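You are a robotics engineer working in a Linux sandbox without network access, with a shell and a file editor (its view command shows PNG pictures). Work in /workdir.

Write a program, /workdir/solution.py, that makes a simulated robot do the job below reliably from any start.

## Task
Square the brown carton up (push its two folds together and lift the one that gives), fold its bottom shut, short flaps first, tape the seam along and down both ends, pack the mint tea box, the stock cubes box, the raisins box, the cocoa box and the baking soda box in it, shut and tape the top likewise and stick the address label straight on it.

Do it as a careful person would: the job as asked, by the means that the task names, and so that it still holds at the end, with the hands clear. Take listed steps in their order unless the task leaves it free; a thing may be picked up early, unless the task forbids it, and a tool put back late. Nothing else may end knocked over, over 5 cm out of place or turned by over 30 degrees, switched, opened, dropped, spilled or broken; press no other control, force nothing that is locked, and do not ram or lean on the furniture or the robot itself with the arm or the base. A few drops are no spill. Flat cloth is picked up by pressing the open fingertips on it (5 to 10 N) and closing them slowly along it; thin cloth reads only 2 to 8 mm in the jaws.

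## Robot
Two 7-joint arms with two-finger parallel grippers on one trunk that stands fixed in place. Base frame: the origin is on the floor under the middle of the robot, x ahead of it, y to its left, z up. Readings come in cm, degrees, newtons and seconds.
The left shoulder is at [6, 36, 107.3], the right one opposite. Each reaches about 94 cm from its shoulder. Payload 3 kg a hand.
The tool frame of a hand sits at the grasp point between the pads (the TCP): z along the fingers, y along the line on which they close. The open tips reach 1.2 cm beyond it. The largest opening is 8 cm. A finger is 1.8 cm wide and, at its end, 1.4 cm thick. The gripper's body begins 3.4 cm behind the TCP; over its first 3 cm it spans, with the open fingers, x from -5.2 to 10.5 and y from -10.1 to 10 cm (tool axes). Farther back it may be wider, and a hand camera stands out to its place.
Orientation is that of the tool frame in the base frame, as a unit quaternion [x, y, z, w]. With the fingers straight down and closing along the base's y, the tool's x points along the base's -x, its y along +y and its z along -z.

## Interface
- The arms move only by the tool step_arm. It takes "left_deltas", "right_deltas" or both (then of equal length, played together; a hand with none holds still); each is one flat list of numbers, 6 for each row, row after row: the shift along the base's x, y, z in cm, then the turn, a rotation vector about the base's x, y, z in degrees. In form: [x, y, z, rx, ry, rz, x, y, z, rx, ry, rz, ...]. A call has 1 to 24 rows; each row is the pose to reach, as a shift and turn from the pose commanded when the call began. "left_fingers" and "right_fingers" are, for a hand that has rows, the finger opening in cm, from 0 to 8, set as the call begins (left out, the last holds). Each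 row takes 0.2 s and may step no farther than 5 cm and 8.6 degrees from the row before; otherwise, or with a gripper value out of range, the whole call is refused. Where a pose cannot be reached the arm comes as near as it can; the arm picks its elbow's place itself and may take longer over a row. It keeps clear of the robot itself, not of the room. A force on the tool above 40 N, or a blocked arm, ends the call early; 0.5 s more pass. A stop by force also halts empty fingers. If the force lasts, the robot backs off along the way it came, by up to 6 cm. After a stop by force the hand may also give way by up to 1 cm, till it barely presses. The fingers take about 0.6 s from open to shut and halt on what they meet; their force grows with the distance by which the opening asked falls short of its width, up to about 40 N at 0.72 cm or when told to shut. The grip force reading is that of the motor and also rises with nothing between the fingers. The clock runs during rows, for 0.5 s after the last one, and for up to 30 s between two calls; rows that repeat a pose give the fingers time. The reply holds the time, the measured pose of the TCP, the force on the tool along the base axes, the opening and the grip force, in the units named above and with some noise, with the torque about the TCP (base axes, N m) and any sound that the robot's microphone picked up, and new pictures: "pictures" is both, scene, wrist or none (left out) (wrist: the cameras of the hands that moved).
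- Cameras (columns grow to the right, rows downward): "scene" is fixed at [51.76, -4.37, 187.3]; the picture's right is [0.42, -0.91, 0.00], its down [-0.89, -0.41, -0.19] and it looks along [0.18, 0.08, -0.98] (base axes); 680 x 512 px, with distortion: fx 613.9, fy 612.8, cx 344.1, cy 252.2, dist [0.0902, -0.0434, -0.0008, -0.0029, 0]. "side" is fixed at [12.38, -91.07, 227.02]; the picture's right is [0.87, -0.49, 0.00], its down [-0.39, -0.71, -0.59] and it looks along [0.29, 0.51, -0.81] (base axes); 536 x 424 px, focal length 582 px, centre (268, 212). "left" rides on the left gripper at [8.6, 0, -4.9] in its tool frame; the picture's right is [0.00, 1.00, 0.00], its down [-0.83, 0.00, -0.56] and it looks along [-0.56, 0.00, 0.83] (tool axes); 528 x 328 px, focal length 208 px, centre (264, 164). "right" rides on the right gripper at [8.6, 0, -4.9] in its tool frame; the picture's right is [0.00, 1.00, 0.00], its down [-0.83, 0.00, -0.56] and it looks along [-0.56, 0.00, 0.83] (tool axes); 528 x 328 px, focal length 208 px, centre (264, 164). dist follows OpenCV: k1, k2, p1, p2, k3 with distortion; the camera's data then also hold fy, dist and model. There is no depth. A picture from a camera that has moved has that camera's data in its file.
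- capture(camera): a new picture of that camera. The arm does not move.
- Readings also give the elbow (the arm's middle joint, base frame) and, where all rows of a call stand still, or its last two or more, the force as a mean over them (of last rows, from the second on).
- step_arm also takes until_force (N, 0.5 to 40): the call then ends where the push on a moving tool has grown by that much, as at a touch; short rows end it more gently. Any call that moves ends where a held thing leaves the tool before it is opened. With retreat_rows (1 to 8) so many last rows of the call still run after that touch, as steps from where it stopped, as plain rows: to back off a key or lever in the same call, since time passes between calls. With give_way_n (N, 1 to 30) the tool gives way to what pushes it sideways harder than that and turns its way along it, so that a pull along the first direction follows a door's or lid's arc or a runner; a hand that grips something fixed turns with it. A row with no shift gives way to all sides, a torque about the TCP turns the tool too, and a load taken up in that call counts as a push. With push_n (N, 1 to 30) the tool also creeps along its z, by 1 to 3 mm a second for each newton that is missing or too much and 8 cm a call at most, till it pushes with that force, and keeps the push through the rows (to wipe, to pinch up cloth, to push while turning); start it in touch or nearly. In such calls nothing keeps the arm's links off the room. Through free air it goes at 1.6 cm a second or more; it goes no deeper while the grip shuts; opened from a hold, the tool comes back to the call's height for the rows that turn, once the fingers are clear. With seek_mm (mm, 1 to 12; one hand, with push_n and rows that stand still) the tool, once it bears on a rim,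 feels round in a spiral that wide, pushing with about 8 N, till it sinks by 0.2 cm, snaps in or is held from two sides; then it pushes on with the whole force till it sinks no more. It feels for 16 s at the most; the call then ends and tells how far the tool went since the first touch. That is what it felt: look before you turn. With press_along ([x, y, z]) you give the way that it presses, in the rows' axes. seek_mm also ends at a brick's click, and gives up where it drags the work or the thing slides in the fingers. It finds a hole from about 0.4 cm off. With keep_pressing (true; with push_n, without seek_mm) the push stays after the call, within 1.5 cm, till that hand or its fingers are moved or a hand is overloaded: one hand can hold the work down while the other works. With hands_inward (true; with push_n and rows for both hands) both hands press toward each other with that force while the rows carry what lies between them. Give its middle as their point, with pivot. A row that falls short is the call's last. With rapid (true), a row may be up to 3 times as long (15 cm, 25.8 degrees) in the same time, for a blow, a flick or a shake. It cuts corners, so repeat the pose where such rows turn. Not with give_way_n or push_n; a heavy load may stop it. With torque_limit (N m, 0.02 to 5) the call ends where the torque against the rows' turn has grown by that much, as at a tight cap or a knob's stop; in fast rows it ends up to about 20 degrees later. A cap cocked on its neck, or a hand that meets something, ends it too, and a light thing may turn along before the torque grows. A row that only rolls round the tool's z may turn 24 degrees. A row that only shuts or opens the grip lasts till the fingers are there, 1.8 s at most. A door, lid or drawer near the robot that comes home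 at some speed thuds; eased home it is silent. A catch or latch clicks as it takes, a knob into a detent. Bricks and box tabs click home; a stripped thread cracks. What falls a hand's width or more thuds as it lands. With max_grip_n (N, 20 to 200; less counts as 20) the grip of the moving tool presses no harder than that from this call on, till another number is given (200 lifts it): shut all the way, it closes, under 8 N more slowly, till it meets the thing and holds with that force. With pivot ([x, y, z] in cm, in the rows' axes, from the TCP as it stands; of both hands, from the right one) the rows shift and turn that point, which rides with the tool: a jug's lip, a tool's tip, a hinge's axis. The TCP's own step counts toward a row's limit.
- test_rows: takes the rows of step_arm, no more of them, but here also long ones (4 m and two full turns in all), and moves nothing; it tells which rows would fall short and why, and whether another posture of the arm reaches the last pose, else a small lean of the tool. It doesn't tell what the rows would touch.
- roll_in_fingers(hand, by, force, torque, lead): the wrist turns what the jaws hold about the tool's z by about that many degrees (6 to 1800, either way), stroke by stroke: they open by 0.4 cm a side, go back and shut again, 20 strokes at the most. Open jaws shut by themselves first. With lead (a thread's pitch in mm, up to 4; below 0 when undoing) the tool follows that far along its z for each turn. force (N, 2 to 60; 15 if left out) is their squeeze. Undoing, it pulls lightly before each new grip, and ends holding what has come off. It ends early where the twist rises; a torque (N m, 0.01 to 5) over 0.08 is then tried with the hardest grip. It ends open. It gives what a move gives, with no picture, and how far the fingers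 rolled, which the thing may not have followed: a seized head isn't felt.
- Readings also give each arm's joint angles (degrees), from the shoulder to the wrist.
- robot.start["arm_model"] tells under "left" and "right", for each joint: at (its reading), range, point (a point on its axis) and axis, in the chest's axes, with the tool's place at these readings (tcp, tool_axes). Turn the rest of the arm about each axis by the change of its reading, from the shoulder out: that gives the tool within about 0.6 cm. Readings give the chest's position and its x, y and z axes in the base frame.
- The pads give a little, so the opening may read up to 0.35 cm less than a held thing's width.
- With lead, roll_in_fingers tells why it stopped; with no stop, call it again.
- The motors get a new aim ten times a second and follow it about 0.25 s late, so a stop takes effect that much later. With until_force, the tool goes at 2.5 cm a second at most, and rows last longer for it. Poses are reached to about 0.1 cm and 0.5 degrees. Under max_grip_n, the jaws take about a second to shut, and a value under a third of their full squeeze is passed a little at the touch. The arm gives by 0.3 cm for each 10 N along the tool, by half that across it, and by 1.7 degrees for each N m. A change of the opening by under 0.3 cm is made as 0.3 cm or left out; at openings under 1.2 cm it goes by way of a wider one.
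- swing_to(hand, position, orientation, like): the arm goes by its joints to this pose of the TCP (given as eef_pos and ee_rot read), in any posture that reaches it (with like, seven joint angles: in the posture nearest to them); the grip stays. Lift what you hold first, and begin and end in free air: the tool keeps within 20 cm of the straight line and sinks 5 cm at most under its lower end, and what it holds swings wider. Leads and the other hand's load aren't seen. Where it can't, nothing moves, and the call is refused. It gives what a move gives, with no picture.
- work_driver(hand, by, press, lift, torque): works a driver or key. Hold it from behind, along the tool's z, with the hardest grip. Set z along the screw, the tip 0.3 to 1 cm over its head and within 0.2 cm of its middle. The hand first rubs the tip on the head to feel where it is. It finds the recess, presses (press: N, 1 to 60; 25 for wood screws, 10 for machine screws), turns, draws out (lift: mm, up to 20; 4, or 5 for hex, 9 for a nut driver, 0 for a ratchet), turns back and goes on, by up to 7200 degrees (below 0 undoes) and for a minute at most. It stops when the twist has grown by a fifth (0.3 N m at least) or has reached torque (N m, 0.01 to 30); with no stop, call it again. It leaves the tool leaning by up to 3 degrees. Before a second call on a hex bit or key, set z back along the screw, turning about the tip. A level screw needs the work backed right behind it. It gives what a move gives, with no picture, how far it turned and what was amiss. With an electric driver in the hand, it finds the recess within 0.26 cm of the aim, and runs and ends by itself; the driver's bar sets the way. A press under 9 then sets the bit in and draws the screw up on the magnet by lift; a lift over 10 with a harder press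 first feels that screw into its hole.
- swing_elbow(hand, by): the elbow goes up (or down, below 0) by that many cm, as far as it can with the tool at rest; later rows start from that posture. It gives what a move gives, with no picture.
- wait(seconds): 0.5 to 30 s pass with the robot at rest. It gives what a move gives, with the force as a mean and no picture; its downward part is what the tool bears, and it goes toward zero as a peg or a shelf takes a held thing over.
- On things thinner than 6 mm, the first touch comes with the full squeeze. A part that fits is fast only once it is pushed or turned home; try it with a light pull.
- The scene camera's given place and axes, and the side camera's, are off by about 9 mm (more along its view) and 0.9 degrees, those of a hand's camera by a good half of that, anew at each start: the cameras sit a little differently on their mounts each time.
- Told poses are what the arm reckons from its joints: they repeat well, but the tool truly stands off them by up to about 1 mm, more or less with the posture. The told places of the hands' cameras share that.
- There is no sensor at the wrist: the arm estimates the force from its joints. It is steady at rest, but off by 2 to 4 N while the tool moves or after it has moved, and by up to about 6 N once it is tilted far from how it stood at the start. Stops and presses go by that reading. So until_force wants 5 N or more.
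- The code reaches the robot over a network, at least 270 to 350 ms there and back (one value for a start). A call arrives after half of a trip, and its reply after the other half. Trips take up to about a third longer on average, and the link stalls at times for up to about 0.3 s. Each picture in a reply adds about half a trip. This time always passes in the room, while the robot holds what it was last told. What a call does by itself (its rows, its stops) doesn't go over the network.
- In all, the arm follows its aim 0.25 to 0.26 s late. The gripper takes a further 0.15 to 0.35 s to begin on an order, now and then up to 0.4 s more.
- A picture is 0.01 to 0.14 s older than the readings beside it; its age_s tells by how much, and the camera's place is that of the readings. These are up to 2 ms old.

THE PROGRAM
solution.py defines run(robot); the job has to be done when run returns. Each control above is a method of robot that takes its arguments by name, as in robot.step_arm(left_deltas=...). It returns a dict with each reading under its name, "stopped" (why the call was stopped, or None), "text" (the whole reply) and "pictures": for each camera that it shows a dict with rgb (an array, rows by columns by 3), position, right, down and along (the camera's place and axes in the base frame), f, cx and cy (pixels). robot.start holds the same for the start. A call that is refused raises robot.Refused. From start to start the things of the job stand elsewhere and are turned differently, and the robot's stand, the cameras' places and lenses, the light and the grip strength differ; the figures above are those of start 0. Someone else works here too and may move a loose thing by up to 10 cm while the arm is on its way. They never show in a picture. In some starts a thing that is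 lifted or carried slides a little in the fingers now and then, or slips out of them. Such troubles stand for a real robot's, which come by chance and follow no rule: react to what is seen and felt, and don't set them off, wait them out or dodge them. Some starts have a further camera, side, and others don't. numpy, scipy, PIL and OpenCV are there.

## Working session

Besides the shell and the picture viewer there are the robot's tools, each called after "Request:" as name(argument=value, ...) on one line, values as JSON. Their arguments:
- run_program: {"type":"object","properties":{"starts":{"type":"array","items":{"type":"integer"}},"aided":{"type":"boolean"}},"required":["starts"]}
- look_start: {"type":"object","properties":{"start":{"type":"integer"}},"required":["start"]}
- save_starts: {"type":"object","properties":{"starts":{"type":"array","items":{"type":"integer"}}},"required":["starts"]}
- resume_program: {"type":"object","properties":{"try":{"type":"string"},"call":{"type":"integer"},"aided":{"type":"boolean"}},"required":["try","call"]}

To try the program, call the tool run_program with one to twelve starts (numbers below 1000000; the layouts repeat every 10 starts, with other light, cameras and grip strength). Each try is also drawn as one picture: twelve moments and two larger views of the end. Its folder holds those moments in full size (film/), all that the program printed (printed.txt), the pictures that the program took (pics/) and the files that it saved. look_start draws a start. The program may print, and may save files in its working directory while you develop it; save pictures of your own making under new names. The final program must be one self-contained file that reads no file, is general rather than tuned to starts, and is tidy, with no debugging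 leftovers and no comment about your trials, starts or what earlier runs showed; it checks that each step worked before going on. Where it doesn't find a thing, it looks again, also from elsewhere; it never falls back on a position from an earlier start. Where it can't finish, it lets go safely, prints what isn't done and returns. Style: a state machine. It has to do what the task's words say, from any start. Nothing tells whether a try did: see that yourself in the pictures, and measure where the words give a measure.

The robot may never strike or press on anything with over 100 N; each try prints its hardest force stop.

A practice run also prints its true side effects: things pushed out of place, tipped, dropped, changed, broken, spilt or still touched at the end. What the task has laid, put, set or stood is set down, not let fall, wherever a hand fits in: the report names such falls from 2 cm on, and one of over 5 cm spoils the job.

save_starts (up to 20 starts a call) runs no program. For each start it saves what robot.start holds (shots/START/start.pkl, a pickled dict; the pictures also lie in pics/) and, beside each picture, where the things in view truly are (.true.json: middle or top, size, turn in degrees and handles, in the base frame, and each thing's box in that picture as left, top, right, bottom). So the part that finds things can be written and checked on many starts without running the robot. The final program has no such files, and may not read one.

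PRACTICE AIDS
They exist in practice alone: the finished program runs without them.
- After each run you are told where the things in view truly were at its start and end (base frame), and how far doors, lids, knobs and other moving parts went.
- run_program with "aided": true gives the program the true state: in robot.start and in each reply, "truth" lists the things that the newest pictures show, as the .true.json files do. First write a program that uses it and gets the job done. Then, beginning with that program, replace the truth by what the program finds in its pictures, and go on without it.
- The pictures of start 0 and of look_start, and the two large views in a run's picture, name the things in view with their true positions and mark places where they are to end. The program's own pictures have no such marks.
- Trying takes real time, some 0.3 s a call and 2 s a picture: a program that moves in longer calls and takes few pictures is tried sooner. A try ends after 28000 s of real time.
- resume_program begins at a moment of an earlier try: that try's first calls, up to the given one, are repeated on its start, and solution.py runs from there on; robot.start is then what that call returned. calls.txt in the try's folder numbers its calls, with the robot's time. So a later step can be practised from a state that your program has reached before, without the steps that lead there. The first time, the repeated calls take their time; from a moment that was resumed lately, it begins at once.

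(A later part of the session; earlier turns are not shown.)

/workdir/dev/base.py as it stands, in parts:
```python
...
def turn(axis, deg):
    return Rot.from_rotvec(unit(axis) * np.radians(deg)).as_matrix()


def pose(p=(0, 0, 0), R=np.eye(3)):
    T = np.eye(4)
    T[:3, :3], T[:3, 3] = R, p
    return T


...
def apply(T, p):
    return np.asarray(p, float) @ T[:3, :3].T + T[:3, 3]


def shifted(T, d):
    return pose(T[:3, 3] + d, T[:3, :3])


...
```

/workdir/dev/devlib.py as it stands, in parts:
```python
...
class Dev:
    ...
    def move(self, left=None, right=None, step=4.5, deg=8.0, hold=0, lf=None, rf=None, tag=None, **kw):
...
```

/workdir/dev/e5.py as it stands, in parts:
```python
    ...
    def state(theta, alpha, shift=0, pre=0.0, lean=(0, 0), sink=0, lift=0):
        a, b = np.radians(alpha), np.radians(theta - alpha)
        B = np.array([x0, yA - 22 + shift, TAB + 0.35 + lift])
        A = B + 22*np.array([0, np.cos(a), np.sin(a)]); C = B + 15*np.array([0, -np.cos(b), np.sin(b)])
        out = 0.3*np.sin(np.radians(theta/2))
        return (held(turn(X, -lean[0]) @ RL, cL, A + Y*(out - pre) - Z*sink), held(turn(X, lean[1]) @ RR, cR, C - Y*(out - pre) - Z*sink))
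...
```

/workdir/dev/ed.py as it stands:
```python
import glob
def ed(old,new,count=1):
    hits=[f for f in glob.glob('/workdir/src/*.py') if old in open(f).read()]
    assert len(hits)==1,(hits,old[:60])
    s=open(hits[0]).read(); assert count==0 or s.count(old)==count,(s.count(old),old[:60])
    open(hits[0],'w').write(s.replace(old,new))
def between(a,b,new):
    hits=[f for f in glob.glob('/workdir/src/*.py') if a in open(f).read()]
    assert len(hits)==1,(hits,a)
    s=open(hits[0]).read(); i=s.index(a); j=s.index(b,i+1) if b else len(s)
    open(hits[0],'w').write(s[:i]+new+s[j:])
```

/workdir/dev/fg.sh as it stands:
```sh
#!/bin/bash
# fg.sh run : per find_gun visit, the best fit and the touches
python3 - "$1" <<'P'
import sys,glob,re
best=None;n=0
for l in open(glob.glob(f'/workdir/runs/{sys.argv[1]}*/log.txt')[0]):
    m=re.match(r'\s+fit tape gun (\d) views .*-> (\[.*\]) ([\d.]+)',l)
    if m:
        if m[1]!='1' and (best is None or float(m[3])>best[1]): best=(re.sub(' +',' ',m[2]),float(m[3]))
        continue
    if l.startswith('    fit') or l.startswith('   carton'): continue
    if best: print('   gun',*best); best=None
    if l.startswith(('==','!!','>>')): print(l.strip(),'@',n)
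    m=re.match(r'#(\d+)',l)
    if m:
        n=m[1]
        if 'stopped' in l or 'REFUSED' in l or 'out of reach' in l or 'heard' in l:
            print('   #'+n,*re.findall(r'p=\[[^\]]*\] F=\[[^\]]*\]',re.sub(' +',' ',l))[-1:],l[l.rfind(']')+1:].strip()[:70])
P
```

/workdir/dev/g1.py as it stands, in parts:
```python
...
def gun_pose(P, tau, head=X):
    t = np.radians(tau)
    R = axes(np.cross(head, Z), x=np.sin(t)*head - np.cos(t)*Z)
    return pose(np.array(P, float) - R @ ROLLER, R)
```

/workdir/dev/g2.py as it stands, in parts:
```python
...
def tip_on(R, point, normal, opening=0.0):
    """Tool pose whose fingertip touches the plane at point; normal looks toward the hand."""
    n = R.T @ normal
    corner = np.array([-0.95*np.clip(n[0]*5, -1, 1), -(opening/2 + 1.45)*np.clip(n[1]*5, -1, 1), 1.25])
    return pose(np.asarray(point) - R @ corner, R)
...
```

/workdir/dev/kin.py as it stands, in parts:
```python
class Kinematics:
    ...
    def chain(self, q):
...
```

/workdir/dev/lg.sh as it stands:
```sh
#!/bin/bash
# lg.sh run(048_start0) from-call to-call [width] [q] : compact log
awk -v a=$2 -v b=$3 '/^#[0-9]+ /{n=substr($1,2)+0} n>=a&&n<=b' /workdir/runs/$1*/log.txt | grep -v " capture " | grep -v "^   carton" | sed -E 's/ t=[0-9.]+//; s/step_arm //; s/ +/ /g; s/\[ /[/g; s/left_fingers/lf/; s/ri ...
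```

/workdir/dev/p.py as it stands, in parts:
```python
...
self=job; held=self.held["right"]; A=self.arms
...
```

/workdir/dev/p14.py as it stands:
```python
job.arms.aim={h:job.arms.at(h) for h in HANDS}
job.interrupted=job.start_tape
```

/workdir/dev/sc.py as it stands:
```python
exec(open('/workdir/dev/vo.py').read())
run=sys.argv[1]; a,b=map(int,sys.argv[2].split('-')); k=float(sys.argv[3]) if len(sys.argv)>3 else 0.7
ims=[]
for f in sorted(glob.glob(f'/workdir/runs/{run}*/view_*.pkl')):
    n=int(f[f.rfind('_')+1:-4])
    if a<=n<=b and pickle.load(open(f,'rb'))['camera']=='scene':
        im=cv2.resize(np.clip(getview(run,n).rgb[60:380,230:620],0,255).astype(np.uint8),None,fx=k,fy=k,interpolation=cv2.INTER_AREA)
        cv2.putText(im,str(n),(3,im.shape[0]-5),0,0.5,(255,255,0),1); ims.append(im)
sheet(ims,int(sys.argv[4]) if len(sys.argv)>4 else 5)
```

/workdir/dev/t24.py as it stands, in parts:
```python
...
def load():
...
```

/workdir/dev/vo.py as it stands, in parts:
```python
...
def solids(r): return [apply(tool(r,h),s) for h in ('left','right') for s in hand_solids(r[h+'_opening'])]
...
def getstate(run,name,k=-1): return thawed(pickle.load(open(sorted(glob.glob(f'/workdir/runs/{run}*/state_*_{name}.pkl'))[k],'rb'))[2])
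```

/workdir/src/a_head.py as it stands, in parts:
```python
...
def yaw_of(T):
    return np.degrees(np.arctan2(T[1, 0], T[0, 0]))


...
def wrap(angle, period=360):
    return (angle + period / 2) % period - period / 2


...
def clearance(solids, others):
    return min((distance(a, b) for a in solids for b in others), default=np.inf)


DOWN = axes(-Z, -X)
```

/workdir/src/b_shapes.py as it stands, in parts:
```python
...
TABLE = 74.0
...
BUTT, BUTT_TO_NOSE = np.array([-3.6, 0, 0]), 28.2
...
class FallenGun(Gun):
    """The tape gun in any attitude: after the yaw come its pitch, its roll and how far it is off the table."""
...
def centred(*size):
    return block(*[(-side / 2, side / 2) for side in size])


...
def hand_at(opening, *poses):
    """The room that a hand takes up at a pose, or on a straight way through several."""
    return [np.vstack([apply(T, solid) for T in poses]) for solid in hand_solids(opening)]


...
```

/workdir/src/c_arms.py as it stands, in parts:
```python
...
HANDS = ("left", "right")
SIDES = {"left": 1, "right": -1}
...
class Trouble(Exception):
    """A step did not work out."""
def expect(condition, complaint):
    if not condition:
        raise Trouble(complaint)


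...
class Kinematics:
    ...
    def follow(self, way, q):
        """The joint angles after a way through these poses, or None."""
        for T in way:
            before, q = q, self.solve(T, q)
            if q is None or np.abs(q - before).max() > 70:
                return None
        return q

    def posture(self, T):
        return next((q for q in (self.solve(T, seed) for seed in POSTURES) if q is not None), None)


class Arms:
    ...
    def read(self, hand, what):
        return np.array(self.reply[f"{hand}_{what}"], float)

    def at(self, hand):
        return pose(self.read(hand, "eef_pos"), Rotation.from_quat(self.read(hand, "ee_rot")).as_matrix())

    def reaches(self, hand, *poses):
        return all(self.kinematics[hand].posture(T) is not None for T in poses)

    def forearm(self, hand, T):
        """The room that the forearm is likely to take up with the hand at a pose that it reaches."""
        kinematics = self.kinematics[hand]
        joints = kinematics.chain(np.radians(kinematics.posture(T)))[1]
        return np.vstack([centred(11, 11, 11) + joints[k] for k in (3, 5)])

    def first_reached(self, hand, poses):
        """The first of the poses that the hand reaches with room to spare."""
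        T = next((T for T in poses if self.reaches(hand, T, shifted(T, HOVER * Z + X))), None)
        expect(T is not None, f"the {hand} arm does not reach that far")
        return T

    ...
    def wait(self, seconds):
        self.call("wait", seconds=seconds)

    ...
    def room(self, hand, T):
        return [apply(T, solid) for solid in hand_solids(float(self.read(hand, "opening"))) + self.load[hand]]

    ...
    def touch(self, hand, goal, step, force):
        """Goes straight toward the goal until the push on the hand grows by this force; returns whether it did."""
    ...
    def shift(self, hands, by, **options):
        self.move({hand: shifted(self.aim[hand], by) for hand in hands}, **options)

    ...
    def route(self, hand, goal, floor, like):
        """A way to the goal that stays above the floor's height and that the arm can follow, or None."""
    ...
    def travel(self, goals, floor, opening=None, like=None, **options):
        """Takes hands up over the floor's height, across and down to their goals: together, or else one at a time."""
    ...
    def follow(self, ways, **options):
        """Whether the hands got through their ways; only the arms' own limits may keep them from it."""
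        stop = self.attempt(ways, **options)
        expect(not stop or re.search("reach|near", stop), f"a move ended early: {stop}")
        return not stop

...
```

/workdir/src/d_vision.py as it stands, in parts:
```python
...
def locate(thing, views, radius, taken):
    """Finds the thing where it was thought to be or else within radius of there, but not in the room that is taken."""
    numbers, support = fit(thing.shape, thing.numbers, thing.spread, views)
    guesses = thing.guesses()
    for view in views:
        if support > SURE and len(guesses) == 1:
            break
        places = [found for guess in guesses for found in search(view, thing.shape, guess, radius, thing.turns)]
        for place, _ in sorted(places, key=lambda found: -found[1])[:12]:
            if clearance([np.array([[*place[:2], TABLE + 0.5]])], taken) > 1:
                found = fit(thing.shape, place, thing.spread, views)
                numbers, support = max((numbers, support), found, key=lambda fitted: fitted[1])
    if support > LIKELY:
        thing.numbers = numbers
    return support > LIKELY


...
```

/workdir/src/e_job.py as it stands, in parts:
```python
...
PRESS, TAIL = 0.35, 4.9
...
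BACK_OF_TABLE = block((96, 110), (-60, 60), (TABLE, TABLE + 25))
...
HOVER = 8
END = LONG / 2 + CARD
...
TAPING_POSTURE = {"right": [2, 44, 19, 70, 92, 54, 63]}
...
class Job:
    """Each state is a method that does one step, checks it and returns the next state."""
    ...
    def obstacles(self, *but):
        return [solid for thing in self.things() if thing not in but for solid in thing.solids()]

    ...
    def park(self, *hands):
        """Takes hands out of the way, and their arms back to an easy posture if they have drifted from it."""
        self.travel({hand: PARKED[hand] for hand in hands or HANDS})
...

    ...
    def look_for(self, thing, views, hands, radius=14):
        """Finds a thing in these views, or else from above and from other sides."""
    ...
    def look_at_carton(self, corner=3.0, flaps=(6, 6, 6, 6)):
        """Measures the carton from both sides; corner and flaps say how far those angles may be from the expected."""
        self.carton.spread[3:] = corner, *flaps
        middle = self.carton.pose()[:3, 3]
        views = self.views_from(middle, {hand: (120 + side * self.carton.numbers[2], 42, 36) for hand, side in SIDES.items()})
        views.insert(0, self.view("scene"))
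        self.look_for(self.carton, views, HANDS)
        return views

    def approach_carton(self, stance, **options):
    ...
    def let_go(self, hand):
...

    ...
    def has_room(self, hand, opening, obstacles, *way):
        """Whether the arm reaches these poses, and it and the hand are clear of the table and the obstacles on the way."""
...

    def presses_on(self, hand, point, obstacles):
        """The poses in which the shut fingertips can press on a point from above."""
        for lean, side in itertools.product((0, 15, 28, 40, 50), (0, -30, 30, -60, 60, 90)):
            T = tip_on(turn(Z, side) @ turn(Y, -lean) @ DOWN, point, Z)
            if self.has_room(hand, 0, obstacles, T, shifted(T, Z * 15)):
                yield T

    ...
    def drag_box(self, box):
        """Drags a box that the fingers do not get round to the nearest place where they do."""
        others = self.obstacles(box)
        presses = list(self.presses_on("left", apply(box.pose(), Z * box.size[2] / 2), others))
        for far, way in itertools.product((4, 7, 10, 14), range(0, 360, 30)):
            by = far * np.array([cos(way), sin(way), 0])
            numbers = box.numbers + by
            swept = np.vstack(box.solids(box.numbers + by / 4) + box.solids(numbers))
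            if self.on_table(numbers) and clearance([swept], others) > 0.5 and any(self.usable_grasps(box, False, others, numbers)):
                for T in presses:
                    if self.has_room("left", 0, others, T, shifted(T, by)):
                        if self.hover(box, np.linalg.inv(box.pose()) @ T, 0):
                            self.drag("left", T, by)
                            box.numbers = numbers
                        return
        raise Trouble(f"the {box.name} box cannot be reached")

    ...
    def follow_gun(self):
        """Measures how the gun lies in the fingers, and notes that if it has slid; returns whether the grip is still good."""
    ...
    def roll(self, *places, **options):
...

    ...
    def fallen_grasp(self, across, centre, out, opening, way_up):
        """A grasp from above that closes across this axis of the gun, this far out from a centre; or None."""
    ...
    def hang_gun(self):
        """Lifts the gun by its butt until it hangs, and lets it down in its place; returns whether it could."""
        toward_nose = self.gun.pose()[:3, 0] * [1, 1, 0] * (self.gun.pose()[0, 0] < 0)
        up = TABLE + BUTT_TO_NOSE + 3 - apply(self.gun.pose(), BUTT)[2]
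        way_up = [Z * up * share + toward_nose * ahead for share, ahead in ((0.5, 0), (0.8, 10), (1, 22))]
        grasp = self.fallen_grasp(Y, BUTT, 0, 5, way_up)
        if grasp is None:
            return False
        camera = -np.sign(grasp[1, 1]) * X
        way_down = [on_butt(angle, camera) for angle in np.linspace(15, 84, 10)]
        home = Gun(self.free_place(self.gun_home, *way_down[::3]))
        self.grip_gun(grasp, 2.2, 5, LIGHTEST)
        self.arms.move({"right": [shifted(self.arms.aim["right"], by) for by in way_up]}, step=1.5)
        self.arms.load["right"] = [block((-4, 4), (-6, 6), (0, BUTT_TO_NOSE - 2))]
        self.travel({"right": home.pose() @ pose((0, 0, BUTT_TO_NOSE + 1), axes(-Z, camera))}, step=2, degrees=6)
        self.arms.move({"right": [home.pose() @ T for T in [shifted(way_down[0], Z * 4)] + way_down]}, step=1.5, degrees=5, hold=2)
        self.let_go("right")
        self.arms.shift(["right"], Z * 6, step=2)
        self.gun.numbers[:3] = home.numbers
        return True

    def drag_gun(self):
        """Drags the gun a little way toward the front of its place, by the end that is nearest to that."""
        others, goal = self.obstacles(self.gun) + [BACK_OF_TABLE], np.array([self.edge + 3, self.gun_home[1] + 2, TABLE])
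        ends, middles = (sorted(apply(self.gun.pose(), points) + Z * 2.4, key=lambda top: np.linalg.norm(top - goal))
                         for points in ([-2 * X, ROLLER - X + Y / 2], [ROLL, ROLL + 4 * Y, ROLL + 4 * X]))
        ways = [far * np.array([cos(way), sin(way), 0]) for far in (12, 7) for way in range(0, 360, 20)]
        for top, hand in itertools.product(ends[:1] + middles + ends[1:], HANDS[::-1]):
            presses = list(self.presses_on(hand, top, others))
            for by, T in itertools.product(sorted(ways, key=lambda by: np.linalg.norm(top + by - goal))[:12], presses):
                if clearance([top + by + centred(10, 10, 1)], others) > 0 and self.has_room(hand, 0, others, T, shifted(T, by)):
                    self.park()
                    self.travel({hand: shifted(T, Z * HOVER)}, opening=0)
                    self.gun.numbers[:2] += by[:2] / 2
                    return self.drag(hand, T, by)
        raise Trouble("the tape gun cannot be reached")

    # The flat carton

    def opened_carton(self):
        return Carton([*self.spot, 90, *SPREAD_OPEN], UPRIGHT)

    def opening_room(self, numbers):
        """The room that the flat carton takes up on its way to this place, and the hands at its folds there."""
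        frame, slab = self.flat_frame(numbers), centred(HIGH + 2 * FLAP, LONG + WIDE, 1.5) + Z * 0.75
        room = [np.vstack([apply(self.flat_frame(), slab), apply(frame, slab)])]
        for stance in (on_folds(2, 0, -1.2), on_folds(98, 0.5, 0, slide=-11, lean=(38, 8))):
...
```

View /workdir/v/a.png

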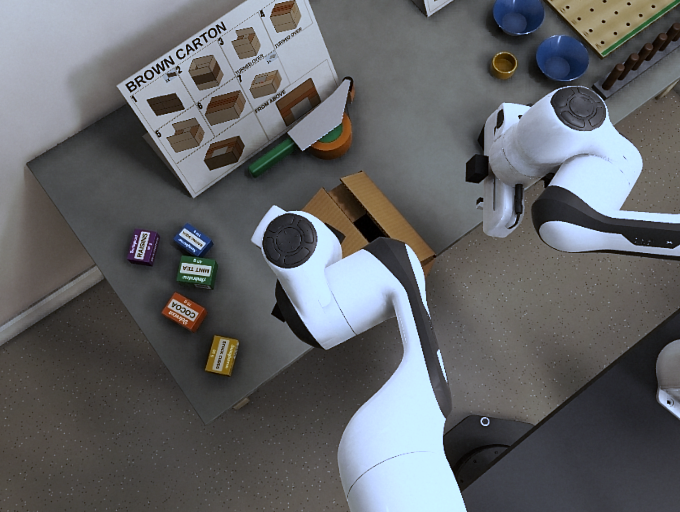

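```bash
cd /workdir/dev; python3 - <<'E'
from ed import *
between('''        kinematics = self.kinematics[hand]
        joints =''','''    def first_reached(''','''        _, joints, directions = self.kinematics[hand].chain(np.radians(self.kinematics[hand].posture(T)))
        bulge = joints[5] - 7.5 * SIDES[hand] * directions[5]
        return np.vstack([centred(10, 10, 10) + point for point in (joints[3], joints[5], bulge)])

''')
between('''    def presses_on(''','''    # Boxes''','''    def presses_on(self, hand, point, opening, obstacles):
        """The poses in which the fingertips can press on a point from above."""
        for lean, side in itertools.product((0, 15, 28, 40, 50), (0, 30, -30, 60, -60, 90)):
            T = tip_on(turn(Z, side) @ turn(Y, -lean) @ DOWN, point, Z, opening)
            if self.has_room(hand, opening, obstacles, T, shifted(T, Z * 15)):
                yield T

    def drag(self, hand, T, motions):
        """Presses the fingertips on a thing and takes it through these motions over the table."""
        expect(self.arms.touch(hand, shifted(T, -Z * 2), step=0.4, force=6), "the fingers meet nothing")
        T, press = self.arms.aim[hand], dict(push_n=13, press_along=[0, 0, -1], keep_pressing=True)
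        self.arms.move({hand: T}, hold=4, **press)
        self.arms.move({hand: [motion @ T for motion in motions]}, step=1, degrees=4, **press)
        self.arms.shift([hand], Z * 6, step=2)
        self.arms.aim[hand] = self.arms.at(hand)

''')
ed('''apply(box.pose(), Z * box.size[2] / 2), others))''','''apply(box.pose(), Z * box.size[2] / 2), 0, others))''')
ed('''self.drag("left", T, by)''','''self.drag("left", T, [pose(by)])''')
between('''    def drag_gun(self):''','''    # The flat carton
''','''    def drag_gun(self):
        """Drags the gun by its top toward the front of its place, and turns it lengthwise as far as there is room."""
        def clear(motion):
            return clearance([apply(motion, solid) for solid in self.gun.solids()], others) > 0

        others, top = self.obstacles(self.gun) + [BACK_OF_TABLE], apply(self.gun.pose(), (12, 1.4, 0))
        top[2] = apply(self.gun.pose(), self.gun.corners[:60])[:, 2].max()
        goal, askew = np.array([self.edge + 14, self.gun_home[1], top[2]]), wrap(yaw_of(self.gun.pose()), 180)
        turns = [-askew, 180 * np.sign(askew) - askew]
        drags = [(by, yaw) for by in itertools.product(range(-24, 13, 4), range(-24, 13, 4), [0])
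                 for yaw in (*turns, *np.divide(turns, 2), 0) if abs(yaw) < 125 and np.hypot(np.linalg.norm(by), yaw / 5) > 5]
        drags.sort(key=lambda drag: np.linalg.norm(top + drag[0] - goal) + abs(wrap(askew + drag[1], 180)) / 5)
        presses = [(hand, T) for hand in HANDS[::-1] for T in self.presses_on(hand, top, 4, others)]
        for by, yaw in drags[:150]:
            motions = [pose(top + share * np.array(by), turn(Z, share * yaw)) @ pose(-top) for share in (0.25, 0.5, 0.75, 1)]
            for hand, T in presses if all(map(clear, motions)) else ():
                way = [motion @ T for motion in motions]
                if self.has_room(hand, 4, others, T, *way) and self.arms.kinematics[hand].follow(way, self.arms.kinematics[hand].posture(T)) is not None:
                    self.park()
                    self.travel({hand: shifted(T, Z * HOVER)}, opening=4, like={hand: self.arms.kinematics[hand].posture(T)})
                    self.gun.numbers[:3] = *(motions[-1] @ self.gun.pose())[:2, 3], self.gun.numbers[2] + yaw
                    return self.drag(hand, T, motions)
        raise Trouble("the tape gun cannot be reached")

''')
E
cat > off.py <<'E'
# offline job from a saved state: job=offline(run,name,k)
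exec(open('/workdir/dev/vo.py').read())
class Stop(Exception): pass
def offline(J):
    class R: start=pickle.load(open('/workdir/shots/0/start.pkl','rb'))
    f=Job(R); J.arms=f.arms; J.held={}
    def say(name,stop=False):
        def g(*a,**k):
            print(' ',name,*[({h:np.reshape(T,(-1,4,4))[-1,:3,2:].T.round(1).tolist() for h,T in x.items()} if isinstance(x,dict) else (x[:3,2:].T.round(1).tolist() if isinstance(x,np.ndarray) and x.shape==(4,4) else x if isinstance(x,str) else '')) for x in a])
            if stop: raise Stop
        return g
    J.park=lambda *a:None; J.travel=say('travel'); J.drag=say('drag'); J.grip_gun=say('grip'); J.set_down=say('set_down')
    J.arms.move=say('move'); J.let_go=J.arms.shift=lambda *a,**k:None
    return J
E
cat > t31.py <<'E'
exec(open('/workdir/dev/off.py').read())
for k in (1,2,3,8,10):
    J=offline(getstate('094_start30','find_gun',0)); J.gun=FallenGun({1:[94.3,4.3,271,-2.6,178.5,0.1],2:[87.8,-4.5,278,-2.3,175,0],3:[77.6,-4.2,275,-3,180,0],8:[76.7,-7.7,208,-3,178,0],10:[74.2,-8.4,224,-3,178,0]}[k])
    if k>3: J.carton.numbers[:3]=62,6,-3
    t0=time.time(); print(J.gun.numbers)
    try:
        if not J.hang_gun(): J.drag_gun()
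    except Trouble as e: print(e)
    print(' ->',J.gun.numbers,time.time()-t0)
E
python3 t31.py
```

```text
[ 94.3   4.3 271.   -2.6 178.5   0.1]
the tape gun cannot be reached
 -> [ 94.3   4.3 271.   -2.6 178.5   0.1] 2.0668680667877197
[ 87.8  -4.5 278.   -2.3 175.    0. ]
  travel {'right': [[0.3, 0.0, -1.0], [88.7, -16.6, 89.7]]}
  drag right [[0.3, 0.0, -1.0], [88.7, -16.6, 81.7]] 
 -> [ 60.1  -23.17 360.    -2.3  175.     0.  ] 1.202700138092041
[ 77.6  -4.2 275.   -3.  180.    0. ]
  travel {'right': [[0.0, 0.0, -1.0], [77.2, -16.3, 88.6]]}
  drag right [[0.0, 0.0, -1.0], [77.2, -16.3, 80.6]] 
 -> [ 85.23 -25.66 180.    -3.   180.     0.  ] 0.8511037826538086
[ 76.7  -7.7 208.   -3.  178.    0. ]
  travel {'right': [[0.0, 0.0, -1.0], [65.5, -12.1, 88.9]]}
  drag right [[0.0, 0.0, -1.0], [65.5, -12.1, 80.9]] 
 -> [ 81.45 -25.49 180.    -3.   178.     0.  ] 0.6287157535552979
[ 74.2  -8.4 224.   -3.  178.    0. ]
  travel {'right': [[0.0, 0.0, -1.0], [64.6, -15.7, 88.9]]}
  drag right [[0.0, 0.0, -1.0], [64.6, -15.7, 80.9]] 
 -> [ 80.59 -25.12 180.    -3.   178.     0.  ] 0.6624312400817871
```

```bash
cd /workdir/dev; python3 - <<'E'
from ed import *
ed('''        presses = [(hand, T) for hand in HANDS[::-1] for T in self.presses_on(hand, top, 4, others)]
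''','''        choices = ([(hand, T) for hand in HANDS[::-1] for T in self.presses_on(hand, top - nearer * (X + Y / 2), 4, others)] for nearer in range(6))
        presses = next(filter(None, choices), [])
''')
E
cat > t31.py <<'E'
exec(open('/workdir/dev/off.py').read())
for n in ([94.3,4.3,271,-2.6,178.5,0.1],[87.8,-4.5,278,-2.3,175,0],[77.6,-4.2,275,-3,180,0],[86,-10,90,0,0,0],[86,8,-90,0,0,0],[90,-20,170,0,0,0]):
    J=offline(getstate('094_start30','find_gun',0)); J.gun=FallenGun(n); J.travel=lambda *a,**k:None; J.arms.move=J.travel
    t0=time.time(); print(J.gun.numbers)
    try:
        for _ in range(4):
            if J.hang_gun(): break
            J.drag_gun(); print(' ->',J.gun.numbers,round(time.time()-t0))
    except Trouble as e: print(e)
E
python3 t31.py
```

```text
[ 94.3   4.3 271.   -2.6 178.5   0.1]
the tape gun cannot be reached
[ 87.8  -4.5 278.   -2.3 175.    0. ]
  drag right [[0.3, 0.0, -1.0], [88.7, -16.6, 81.7]] 
 -> [ 60.1  -23.17 360.    -2.3  175.     0.  ] 1
  grip [[-0.0, 0.0, 1.0], [-3.6, 0.0, 0.0]]   
[ 77.6  -4.2 275.   -3.  180.    0. ]
  drag right [[0.0, 0.0, -1.0], [77.2, -16.3, 80.6]] 
 -> [ 85.23 -25.66 180.    -3.   180.     0.  ] 1
  drag right [[0.0, 0.0, -1.0], [73.2, -24.3, 80.6]] 
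 -> [ 81.23 -21.66 180.    -3.   180.     0.  ] 2
  drag right [[0.0, 0.0, -1.0], [69.2, -20.3, 80.6]] 
 -> [ 85.23 -25.66 180.    -3.   180.     0.  ] 2
  drag right [[0.0, 0.0, -1.0], [73.2, -24.3, 80.6]] 
 -> [ 81.23 -21.66 180.    -3.   180.     0.  ] 3
[ 86. -10.  90.   0.   0.   0.]
the tape gun cannot be reached
[ 86.   8. -90.   0.   0.   0.]
  drag right [[0.0, 0.6, -0.8], [83.4, -6.1, 80.9]] 
 -> [  83.4  -22.6 -180.     0.     0.     0. ] 4
  drag right [[0.0, 0.0, -1.0], [71.4, -24.0, 80.6]] 
 -> [  79.4  -18.6 -180.     0.     0.     0. ] 5
  grip [[0.0, 0.0, -1.0], [-3.6, 0.0, 0.0]]   
[ 90. -20. 170.   0.   0.   0.]
  drag right [[0.0, 0.0, -1.0], [77.9, -19.3, 80.6]] 
 -> [ 81.94 -21.89 180.     0.     0.     0.  ] 1
  grip [[-0.3, 0.0, -1.0], [-3.6, 0.0, 0.0]]   
```

```bash
cd /workdir/dev; cat > t32.py <<'E'
exec(open('/workdir/dev/off.py').read())
J=offline(getstate('094_start30','find_gun',0)); A=J.arms
for p in ((88.9,-9.7,79.9),(91,-16,79.9)):
  for lean,side in itertools.product((28,40,50,60),(0,15,30,45)):
    T=tip_on(turn(Z,side)@turn(Y,-lean)@DOWN,np.array(p),Z,0)
    r=A.reaches('right',T),A.reaches('right',shifted(T,Z*8)),A.reaches('right',shifted(T,Z*15))
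    if r[0]: print(p,lean,side,r,round(clearance([A.forearm('right',T)],J.carton.solids()),1),round(clearance(hand_at(0,T),[BACK_OF_TABLE]),1))
E
python3 t32.py
```

```text
(88.9, -9.7, 79.9) 28 0 (True, True, True) 0.0 4.4
(88.9, -9.7, 79.9) 28 15 (True, True, True) 0.0 4.0
(88.9, -9.7, 79.9) 28 30 (True, True, True) 0.0 1.6
(88.9, -9.7, 79.9) 28 45 (True, True, True) 1.4 0.0
(88.9, -9.7, 79.9) 40 0 (True, True, True) 0.0 5.6
(88.9, -9.7, 79.9) 40 15 (True, True, True) 0.0 5.2
(88.9, -9.7, 79.9) 40 30 (True, True, True) 0.0 2.6
(88.9, -9.7, 79.9) 40 45 (True, True, True) 1.1 0.4
(88.9, -9.7, 79.9) 50 0 (True, True, True) 0.0 5.9
(88.9, -9.7, 79.9) 50 15 (True, True, True) 0.0 5.5
(88.9, -9.7, 79.9) 50 30 (True, True, True) 0.0 3.4
(88.9, -9.7, 79.9) 50 45 (True, True, True) 1.9 1.1
(88.9, -9.7, 79.9) 60 0 (True, True, True) 0.0 6.1
(88.9, -9.7, 79.9) 60 15 (True, True, True) 0.0 5.8
(88.9, -9.7, 79.9) 60 30 (True, True, True) 0.0 4.2
(88.9, -9.7, 79.9) 60 45 (True, True, True) 4.0 1.7
(91, -16, 79.9) 28 0 (True, True, True) 1.3 2.3
(91, -16, 79.9) 28 15 (True, True, True) 2.5 1.9
(91, -16, 79.9) 28 30 (True, True, True) 3.9 0.0
(91, -16, 79.9) 40 0 (True, True, True) 1.5 3.5
(91, -16, 79.9) 40 15 (True, True, True) 2.3 3.1
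(91, -16, 79.9) 40 30 (True, True, True) 3.9 0.5
(91, -16, 79.9) 40 45 (True, True, True) 6.7 0.0
(91, -16, 79.9) 50 0 (True, True, True) 0.8 3.8
(91, -16, 79.9) 50 15 (True, True, True) 1.4 3.4
(91, -16, 79.9) 50 30 (True, True, True) 3.9 1.3
(91, -16, 79.9) 50 45 (True, True, True) 8.0 0.0
(91, -16, 79.9) 60 0 (True, True, True) 0.0 4.0
(91, -16, 79.9) 60 15 (True, True, True) 0.4 3.7
(91, -16, 79.9) 60 30 (True, True, True) 4.9 2.1
(91, -16, 79.9) 60 45 (True, True, True) 10.4 0.0
```

```bash
cd /workdir/dev; python3 - <<'E'
from ed import *
ed("(0, 30, -30, 60, -60, 90)):\n            T = tip_on","(0, 22, -22, 45, -45, 68, -68, 90)):\n            T = tip_on")
between('''        choices = ([(hand, T)''','''        for by, yaw in drags''','''        points = [(top, 4), (top - 2 * X - Y, 4), (top - 4 * X - 2 * Y, 0), (apply(self.gun.pose(), -2 * X) + Z * 1.6, 0)]
        choices = ([(hand, T) for hand in HANDS[::-1] for T in self.presses_on(hand, *point, others)] for point in points)
        presses, (_, opening) = next(filter(lambda pair: pair[0], zip(choices, points)), ([], points[0]))
''')
ed("if self.has_room(hand, 4, others, T, *way) and","if self.has_room(hand, opening, others, T, *way) and")
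ed("shifted(T, Z * HOVER)}, opening=4, like=","shifted(T, Z * HOVER)}, opening=opening, like=")
ed("((0.5, 0), (0.8, 10), (1, 22))]","((0.5, 3), (0.8, 11), (1, 22))]")
ed("self.fallen_grasp(Y, BUTT, 0, 5, way_up)","self.fallen_grasp(Y, BUTT, 0.5, 5, way_up)")
E
python3 t31.py
```

```text
[ 94.3   4.3 271.   -2.6 178.5   0.1]
  drag right [[0.5, 0.5, -0.6], [88.9, -10.0, 81.2]] 
 -> [ 90.51 -16.14 225.5   -2.6  178.5    0.1 ] 5
  drag right [[0.0, 0.0, -1.0], [81.1, -23.7, 80.9]] 
 -> [ 85.1  -21.11 180.    -2.6  178.5    0.1 ] 6
  drag right [[0.0, 0.0, -1.0], [73.1, -19.7, 80.9]] 
 -> [ 81.1  -25.11 180.    -2.6  178.5    0.1 ] 7
  grip [[-0.0, 0.0, 1.0], [-3.6, 0.0, -0.5]]   
[ 87.8  -4.5 278.   -2.3 175.    0. ]
  drag right [[0.3, 0.0, -1.0], [88.7, -16.6, 81.7]] 
 -> [ 60.1  -23.17 360.    -2.3  175.     0.  ] 1
  grip [[-0.0, 0.0, 1.0], [-3.6, 0.0, -0.5]]   
[ 77.6  -4.2 275.   -3.  180.    0. ]
  drag right [[0.0, 0.0, -1.0], [77.2, -16.3, 80.6]] 
 -> [ 85.23 -25.66 180.    -3.   180.     0.  ] 1
  drag right [[0.0, 0.0, -1.0], [73.2, -24.3, 80.6]] 
 -> [ 81.23 -21.66 180.    -3.   180.     0.  ] 2
  grip [[-0.3, 0.0, 1.0], [-3.4, 0.0, -0.5]]   
[ 86. -10.  90.   0.   0.   0.]
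  drag right [[0.2, 0.2, -1.0], [86.4, -11.6, 80.0]] 
 -> [ 64.6 -23.4   0.    0.    0.    0. ] 4
  drag right [[0.0, 0.0, -1.0], [76.6, -22.0, 80.6]] 
 -> [ 56.6 -23.4   0.    0.    0.    0. ] 6
  grip [[0.0, 0.0, -1.0], [-3.6, 0.0, 0.5]]   
[ 86.   8. -90.   0.   0.   0.]
  drag right [[0.0, 0.6, -0.8], [83.4, -6.1, 80.9]] 
 -> [  83.4  -22.6 -180.     0.     0.     0. ] 4
  drag right [[0.0, 0.0, -1.0], [71.4, -24.0, 80.6]] 
 -> [  79.4  -18.6 -180.     0.     0.     0. ] 5
  grip [[0.0, 0.0, -1.0], [-3.6, 0.0, 0.5]]   
[ 90. -20. 170.   0.   0.   0.]
  drag right [[0.0, 0.0, -1.0], [77.9, -19.3, 80.6]] 
 -> [ 81.94 -21.89 180.     0.     0.     0.  ] 1
  grip [[-0.3, 0.0, -1.0], [-3.5, 0.0, 0.5]]   
```

```bash
cd /workdir/dev; sed -i 's/np.array(\[self.edge + 14, self.gun_home/np.array([self.edge + 11, self.gun_home/' ../src/e_job.py; ./build.py resume=089_start30:98 patch=@p14.py start=recover stop=start_tape
```

```text
/workdir/runs/089_start30/state_098_tape.pkl
```

Request:
resume_program(try="runs/089_start30", call=104)

```text
start 30: the program ran to its end; ended at 512 s after 85 calls; force stops 0; side effects: lp gun is still touched; picture: runs/095_start30/film.png
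truly, at the start (base frame, cm): brown carton middle [72.5, 9.3, 74.2], turned -103.0 degrees; mint tea box middle [76.3, 29.6, 76.0], turned 160.0 degrees; brown carton inside top [68.2, 10.3, 81.8], turned -103.0 degrees; stock cubes box middle [65.1, 37.7, 75.3], turned 131.0 degrees; raisins box middle [93.8, 38.0, 75.6], turned -46.0 degrees; cocoa box middle [76.9, 38.8, 76.0], turned 24.0 degrees; baking soda box middle [88.9, 29.0, 75.5], turned 17.0 degrees; address label middle [62.3, -39.7, 81.5], turned -101.0 degrees; brown carton back bottom flap middle [60.5, -3.4, 75.1], turned to 0.0 degrees (shut 90.0, open 0.0); brown carton back wall middle [69.1, -5.4, 75.1], turned to 178.0 degrees (shut 90.0, open 0.0); brown carton front bottom flap middle [63.8, 11.2, 74.2], turned to 0.0 degrees (shut 90.0, open 0.0); brown carton back top flap middle [77.8, -7.3, 75.1], turned to 0.0 degrees (shut 90.0, open 0.0); brown carton left bottom flap middle [65.0, 14.6, 74.8], turned to 0.0 degrees (shut 90.0, open 0.0); label feeder middle [64.9, -40.1, 77.7], turned -101.0 degrees; green tape gun middle [80.2, -22.5, 76.9], turned -4.0 degrees; brown carton left wall middle [73.3, 12.7, 74.8], turned to 2.0 degrees (shut 90.0, open 0.0)
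truly, at the end (base frame, cm): brown carton middle [67.7, 6.3, 86.6], turned 168.0 degrees; mint tea box middle [82.5, 32.1, 76.0], turned 46.0 degrees; brown carton inside top [66.2, -1.2, 91.1], turned 168.0 degrees; stock cubes box middle [65.1, 37.7, 75.3], turned 131.0 degrees; raisins box middle [93.8, 38.0, 75.6], turned -46.0 degrees; cocoa box middle [76.9, 38.8, 76.0], turned 24.0 degrees; baking soda box middle [88.9, 29.0, 75.5], turned 17.0 degrees; address label middle [62.3, -39.7, 81.5], turned -101.0 degrees; green tape gun middle [81.4, -21.4, 79.3], turned -4.0 degrees; brown carton left top flap middle [76.8, -3.4, 78.2], turned to 0.3 degrees (shut 90.0, open 0.0); brown carton back top flap middle [64.0, -8.6, 77.8], turned to -1.0 degrees (shut 90.0, open 0.0); label feeder middle [64.9, -40.1, 77.7], turned -101.0 degrees; brown carton back wall middle [64.0, -8.6, 86.6], turned to 92.5 degrees (shut 90.0, open 0.0); brown carton left bottom flap middle [73.1, -2.5, 91.1], turned to 92.9 degrees (shut 90.0, open 0.0); brown carton back bottom flap middle [64.6, -5.7, 94.1], turned to 50.6 degrees (shut 90.0, open 0.0); yellow ramekin middle [82.0, -51.5, 75.6], turned -90.0 degrees
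truly, parts that move: brown carton back bottom flap turns from 90 (shut) to 0 (open) degrees: 0 at the start, 0 to 50.8 on the way, 50.6 at the end; brown carton back wall turns from 90 (shut) to 0 (open) degrees: 178 at the start, 92.2 to 178 on the way, 92.5 at the end; brown carton front bottom flap turns from 90 (shut) to 0 (open) degrees: 0 at the start, 0 to 51 on the way, 50.9 at the end; brown carton back top flap turns from 90 (shut) to 0 (open) degrees: 0 at the start, -1.3 to 0 on the way, -1 at the end; brown carton left bottom flap turns from 90 (shut) to 0 (open) degrees: 0 at the start, 0 to 93 on the way, 92.9 at the end; brown carton left wall turns from 90 (shut) to 0 (open) degrees: 2 at the start, 2 to 87.5 on the way, 87.5 at the end; brown carton left top flap turns from 90 (shut) to 0 (open) degrees: -0 at the start, -0 to 0.3 on the way, 0.3 at the end; brown carton right bottom flap turns from 90 (shut) to 0 (open) degrees: 93.5 at the start, 93.4 to 93.5 on the way, 93.4 at the end
halted
```

```bash
cd /workdir/dev; ./fg.sh 095_start30 | head -50; python3 sc.py 095_start30 105-400 0.6 5
```

```text
== recover @ 0
== find_gun @ 104
   gun [ 94.3 4.3 271.1 -2.4 178.9 0.2] 0.64
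   #113 p=[ 89. -10. 80.9] F=[ 0. -1.3 -1.5] stopped in row 23 (right hand): the force on the tool changed by as mu
== find_gun @ 116
   gun [ 87.8 -10.8 -112.1 -2.3 178.5 -0.1] 0.61
   #126 p=[ 82.1 -21.4 81.2] F=[-1.6 0.3 0.6] stopped in row 21 (right hand): the force on the tool changed by as mu
== find_gun @ 130
   gun [ 53.1 -23.3 0.1 -3.4 173.5 -0.3] 0.56
== find_gun @ 148
   gun [ 71.8 -22.4 -4.1 -1.1 354. -0.1] 0.82
== take_gun @ 154
   #165 p=[63.6 14.7 85.1] F=[0.1 0. 0.8] left hand out of reach, approached as far as the arm can: row 1
   #167 p=[49.8 -6. 85.2] F=[ 0.7 -0.2 -2.1] right hand out of reach, approached as far as the arm can: row 1
```

View /workdir/v/a.png

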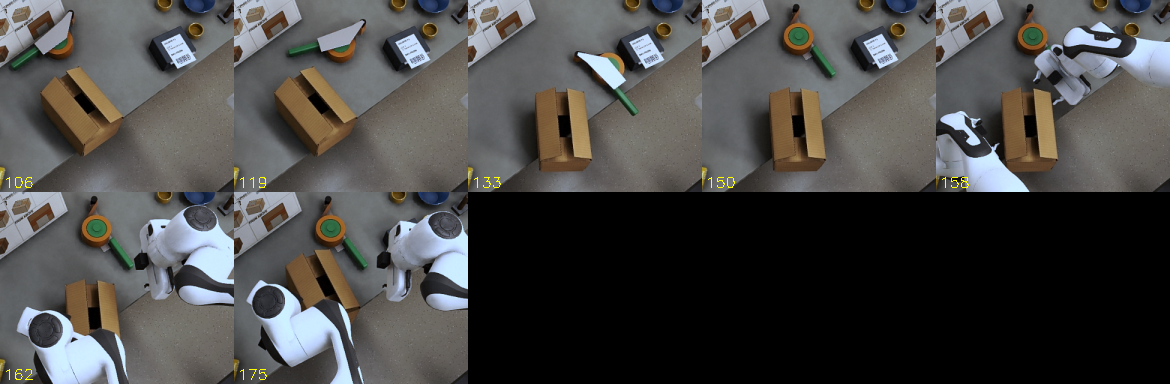

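```bash
cd /workdir/dev; ./lg.sh 095_start30 138 149 200 m | grep -v fit
```

```text
#138 rf=5.0 |r p=[49.6 -22.3 84.3] F=[-0.2 0.2 -0.8] M=[0.02, 0.14, 0.07] 
#139 |r p=[49.5 -22.7 80.8] F=[0.1 0.6 0.2] M=[0.01, -0.18, -0.09] 
#140 until_force=10 |r p=[49.6 -23.3 76.4] F=[-0.5 0.0 1.1] M=[0.29, -0.12, 0.02] 
#141 max_grip_n=20 rf=0.0 |r p=[49.6 -23.3 76.4] F=[-0.1 -0.6 0.8] M=[0.49, -0.01, 0.0] 
#142 |r p=[49.5 -23.2 105.7] F=[-0.5 0.4 -6.0] M=[0.16, 0.1, -0.09] 
#143 |r p=[65.6 -22.6 106.0] F=[-2.5 1.7 -4.7] M=[-0.07, -0.31, -0.12] 
#144 |r p=[71.0 -22.4 106.1] F=[-0.7 -0.6 -5.7] M=[0.06, -0.23, -0.14] 
#145 |r p=[82.2 -23.2 97.8] F=[0.8 -0.4 -0.1] M=[-0.12, -0.2, -0.18] 
#146 |r p=[67.5 -22.2 76.9] F=[-0.1 -0.1 -1.9] M=[-0.12, -0.1, 0.04] 
#147 max_grip_n=200 rf=5.0 |r p=[67.5 -22.2 77.0] F=[0.2 0.4 -0.8] M=[0.15, -0.06, 0.02] 
#148 |r p=[67.5 -22.3 83.0] F=[-0.5 0.7 -0.6] M=[0.1, -0.21, -0.01] 
== find_gun
#149 |l p=[36.0 34.0 106.] F=[-1.2 0.4 0.0] M=[-0.07, -0.24, -0.02] |r p=[36.0 -34.0 105.9] F=[0.2 1.0 -1.2] M=[0.15, -0.02, -0.05] 
```

```bash
cd /workdir/dev; python3 - <<'E'
from ed import *
ed('''for share in (0.25, 0.5, 0.75, 1)]
            for hand, T in presses if all(map(clear, motions)) else ():
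                way = [motion @ T for motion in motions]''','''for share in np.linspace(0.1, 1, 10)]
            for hand, T in presses if all(map(clear, motions)) else ():
                way = [motion @ T for motion in motions[::3]]''')
ed('''        for view in views:
            view.masked += self.carton.solids()''','''        self.look_for(self.carton, views, HANDS)
        for view in views:
            view.masked += self.carton.solids()''')
E
cat > p15.py <<'E'
A=job.arms; P=A.robot
def drive(job,state,until):
    n=0
    while state.__name__!=until and n<14:
        n+=1
        try: state=state()
        except Trouble as e:
            print(state.__name__,e); job.interrupted=job.start_tape; state=job.recover
    if n>=14: raise Halt
for kind in KINDS:
    drive(job,job.take_gun,"start_tape")
    C=job.carton.pose()
    waiting=shifted(job.gun_pose(END+4,-TAIL,0),-18*C[:3,1])
    if kind<1:
        way=A.route("right",waiting,TABLE+2.5,TAPING_POSTURE["right"]); k=int(kind*len(way)); A.move({"right":way[:k+1]})
    else:
        job.travel({"right":waiting},step=3,degrees=6,like=TAPING_POSTURE); print(job.follow_gun())
        if kind==2: job.roll((END+4,-TAIL,0),step=3)
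        if kind==3: A.move({"right":shifted(job.gun_pose(END-8,0,35),-18*C[:3,1])},step=3)
    P.log.write(f">> drop {kind}\n"); job.let_go("right"); A.wait(2)
    job.interrupted=job.start_tape
    drive(job,job.recover,"take_gun")
raise Halt
E
(echo "KINDS=(1,0.5,2,3,0.7)"; cat p15.py) > /tmp/p.py; ./build.py resume=089_start30:91 patch=@/tmp/p.py
```

```text
/workdir/runs/089_start30/state_091_take_gun.pkl
```

Request:
resume_program(try="runs/089_start30", call=91)

```text
start 30: the program ran to its end; ended at 751 s after 178 calls; force stops 0; side effects: none; picture: runs/096_start30/film.png
truly, at the start (base frame, cm): brown carton middle [72.5, 9.3, 74.2], turned -103.0 degrees; mint tea box middle [76.3, 29.6, 76.0], turned 160.0 degrees; brown carton inside top [68.2, 10.3, 81.8], turned -103.0 degrees; stock cubes box middle [65.1, 37.7, 75.3], turned 131.0 degrees; raisins box middle [93.8, 38.0, 75.6], turned -46.0 degrees; cocoa box middle [76.9, 38.8, 76.0], turned 24.0 degrees; baking soda box middle [88.9, 29.0, 75.5], turned 17.0 degrees; address label middle [62.3, -39.7, 81.5], turned -101.0 degrees; brown carton back bottom flap middle [60.5, -3.4, 75.1], turned to 0.0 degrees (shut 90.0, open 0.0); brown carton back wall middle [69.1, -5.4, 75.1], turned to 178.0 degrees (shut 90.0, open 0.0); brown carton front bottom flap middle [63.8, 11.2, 74.2], turned to 0.0 degrees (shut 90.0, open 0.0); brown carton back top flap middle [77.8, -7.3, 75.1], turned to 0.0 degrees (shut 90.0, open 0.0); brown carton left bottom flap middle [65.0, 14.6, 74.8], turned to 0.0 degrees (shut 90.0, open 0.0); label feeder middle [64.9, -40.1, 77.7], turned -101.0 degrees; green tape gun middle [80.2, -22.5, 76.9], turned -4.0 degrees; brown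 carton left wall middle [73.3, 12.7, 74.8], turned to 2.0 degrees (shut 90.0, open 0.0)
truly, at the end (base frame, cm): brown carton middle [67.0, 7.5, 86.6], turned 174.0 degrees; mint tea box middle [82.5, 32.1, 76.0], turned 46.0 degrees; brown carton inside top [66.3, -0.1, 91.1], turned 174.0 degrees; stock cubes box middle [65.1, 37.7, 75.3], turned 131.0 degrees; raisins box middle [93.8, 38.0, 75.6], turned -46.0 degrees; cocoa box middle [76.9, 38.8, 76.0], turned 24.0 degrees; baking soda box middle [88.9, 29.0, 75.5], turned 17.0 degrees; address label middle [62.3, -39.7, 81.5], turned -101.0 degrees; brown carton back bottom flap middle [65.2, -4.8, 94.1], turned to 50.7 degrees (shut 90.0, open 0.0); brown carton front bottom flap middle [66.7, 4.6, 94.1], turned to 51.0 degrees (shut 90.0, open 0.0); brown carton right bottom flap middle [58.6, 0.5, 91.1], turned to 93.5 degrees (shut 90.0, open 0.0); brown carton back wall middle [64.9, -7.7, 86.6], turned to 92.6 degrees (shut 90.0, open 0.0); brown carton right wall middle [54.8, 1.0, 86.6], turned to 87.4 degrees (shut 90.0, open 0.0); brown carton left bottom flap middle [73.3, -0.7, 91.1], turned to 93.0 degrees (shut 90.0, open 0.0); brown carton back top flap middle [64.9, -7.6, 77.8], turned to 1.1 degrees (shut 90.0, open 0.0); brown carton front top flap middle [67.0, 7.5, 77.8], turned to 0.6 degrees (shut 90.0, open 0.0)
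truly, parts that move: brown carton back bottom flap turns from 90 (shut) to 0 (open) degrees: 0 at the start, -2.3 to 88.1 on the way, 50.7 at the end; brown carton back wall turns from 90 (shut) to 0 (open) degrees: 178 at the start, 45 to 178 on the way, 92.6 at the end; brown carton front bottom flap turns from 90 (shut) to 0 (open) degrees: 0 at the start, -1.4 to 88.7 on the way, 51 at the end; brown carton back top flap turns from 90 (shut) to 0 (open) degrees: 0 at the start, -0.1 to 1.4 on the way, 1.1 at the end; brown carton left bottom flap turns from 90 (shut) to 0 (open) degrees: 0 at the start, 0 to 153.9 on the way, 93 at the end; brown carton left wall turns from 90 (shut) to 0 (open) degrees: 2 at the start, 2 to 135 on the way, 87.4 at the end; brown carton left top flap turns from 90 (shut) to 0 (open) degrees: 0 at the start, 0 to 0 on the way, 0 at the end; brown carton front top flap turns from 90 (shut) to 0 (open) degrees: 0 at the start, -0.9 to 0.9 on the way, 0.6 at the end
False
take_gun the fingers do not get round the gun
take_gun the fingers do not get round the gun
take_gun the fingers do not get round the gun
take_gun the fingers do not get round the gun
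take_gun the fingers do not get round the gun
halted
```

```bash
cd /workdir/dev; ./fg.sh 096_start30 | grep -v "out of reach" | cut -c1-130 | head -70; python3 - <<'E'
import re,glob
L=open(glob.glob('/workdir/runs/096_start30/log.txt')[0]).read().split('\n')
ns=[];f=False
for l in L:
    if l.startswith('== find_gun'): f=True
    m=re.match(r'#(\d+) capture camera=scene',l)
    if m and f: ns.append(m[1]); f=False
open('/tmp/ns','w').write(','.join(ns))
E
sed -i 's/a,b=map(int,sys.argv\[2\].split(.-.));/NS=[int(n) for n in sys.argv[2].split(",")] if "-" not in sys.argv[2] else range(int(sys.argv[2].split("-")[0]),int(sys.argv[2].split("-")[1])+1);/; s/if a<=n<=b and/if n in NS and/' sc.py; python3 sc.py 096_start30 $(cat /tmp/ns) 0.55 6
```

```text
== take_gun @ 0
>> drop 1 @ 100
   #101 p=[ 81.7 -21.4 104.9] F=[ 0.2 -0.1 -3.7] heard: thud
== recover @ 102
== find_gun @ 108
   gun [ 83.3 -37.6 130.7 -3.2 178.5 0.1] 0.63
== find_gun @ 125
   gun [ 71.2 -22.3 -3.9 0.6 3. -0.5] 0.83
== take_gun @ 131
>> drop 0.5 @ 139
== recover @ 141
== find_gun @ 147
   gun [ 67.5 -17.1 -5.8 -20. 271.4 -0.1] 0.83
   #156 p=[ 79.2 -18.2 86.8] F=[-1. 0. -1.2] stopped in row 21 (right hand): the force on the tool changed by as mu
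== find_gun @ 159
   gun [ 67.5 -17.2 -5.8 -20. 271.3 -0. ] 0.79
   #169 p=[ 79.2 -18.3 85.9] F=[ 0.1 -1.1 0.3] stopped in row 23 (right hand): the force on the tool changed by as mu
== find_gun @ 172
   gun [ 56.6 -22.4 1.4 -26.2 271.7 -1.6] 0.7
   #184 p=[ 77.9 -27.2 82.4] F=[ 0.9 -1.6 -5.4] stopped in row 20 (right hand): the force on the tool changed by as mu
== find_gun @ 186
   gun [ 64.8 -31.2 -0.1 0.4 3.3 -0.3] 0.8
== take_gun @ 193
   #198 p=[ 70.8 -31.3 80.9] F=[-0.6 -0.6 -0.4] stopped in row 6 (right hand): the force on the tool changed by as muc
!! the fingers do not get round the gun @ 198
== recover @ 198
== find_gun @ 203
   gun [ 64.8 -31.2 -0.1 0.4 2.8 -0.3] 0.79
== take_gun @ 209
   #215 p=[ 70.9 -31.3 80.8] F=[1.3 3.5 0.1] stopped in row 6 (right hand): the force on the tool changed by as muc
!! the fingers do not get round the gun @ 215
== recover @ 215
== find_gun @ 220
   gun [ 64.8 -31.2 -0.1 0.5 3.8 -0.4] 0.81
== take_gun @ 226
   #231 p=[ 70.7 -31.5 82.8] F=[ 0.2 0.6 -0.8] stopped in row 3 (right hand): the force on the tool changed by as muc
!! the fingers do not get round the gun @ 231
== recover @ 231
== find_gun @ 236
   gun [ 64.8 -31.2 -0.1 0.4 3.1 -0.3] 0.79
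== take_gun @ 242
   #248 p=[ 70.8 -31.4 80.9] F=[-0.4 0.1 -0.4] stopped in row 6 (right hand): the force on the tool changed by as muc
!! the fingers do not get round the gun @ 248
== recover @ 248
== find_gun @ 253
   gun [ 64.8 -31.2 -0. 0.3 3.1 -0.3] 0.79
== take_gun @ 259
   #264 p=[ 70.8 -31.4 81. ] F=[-0.7 -0.4 0.4] stopped in row 6 (right hand): the force on the tool changed by as muc
!! the fingers do not get round the gun @ 264
== recover @ 264
```

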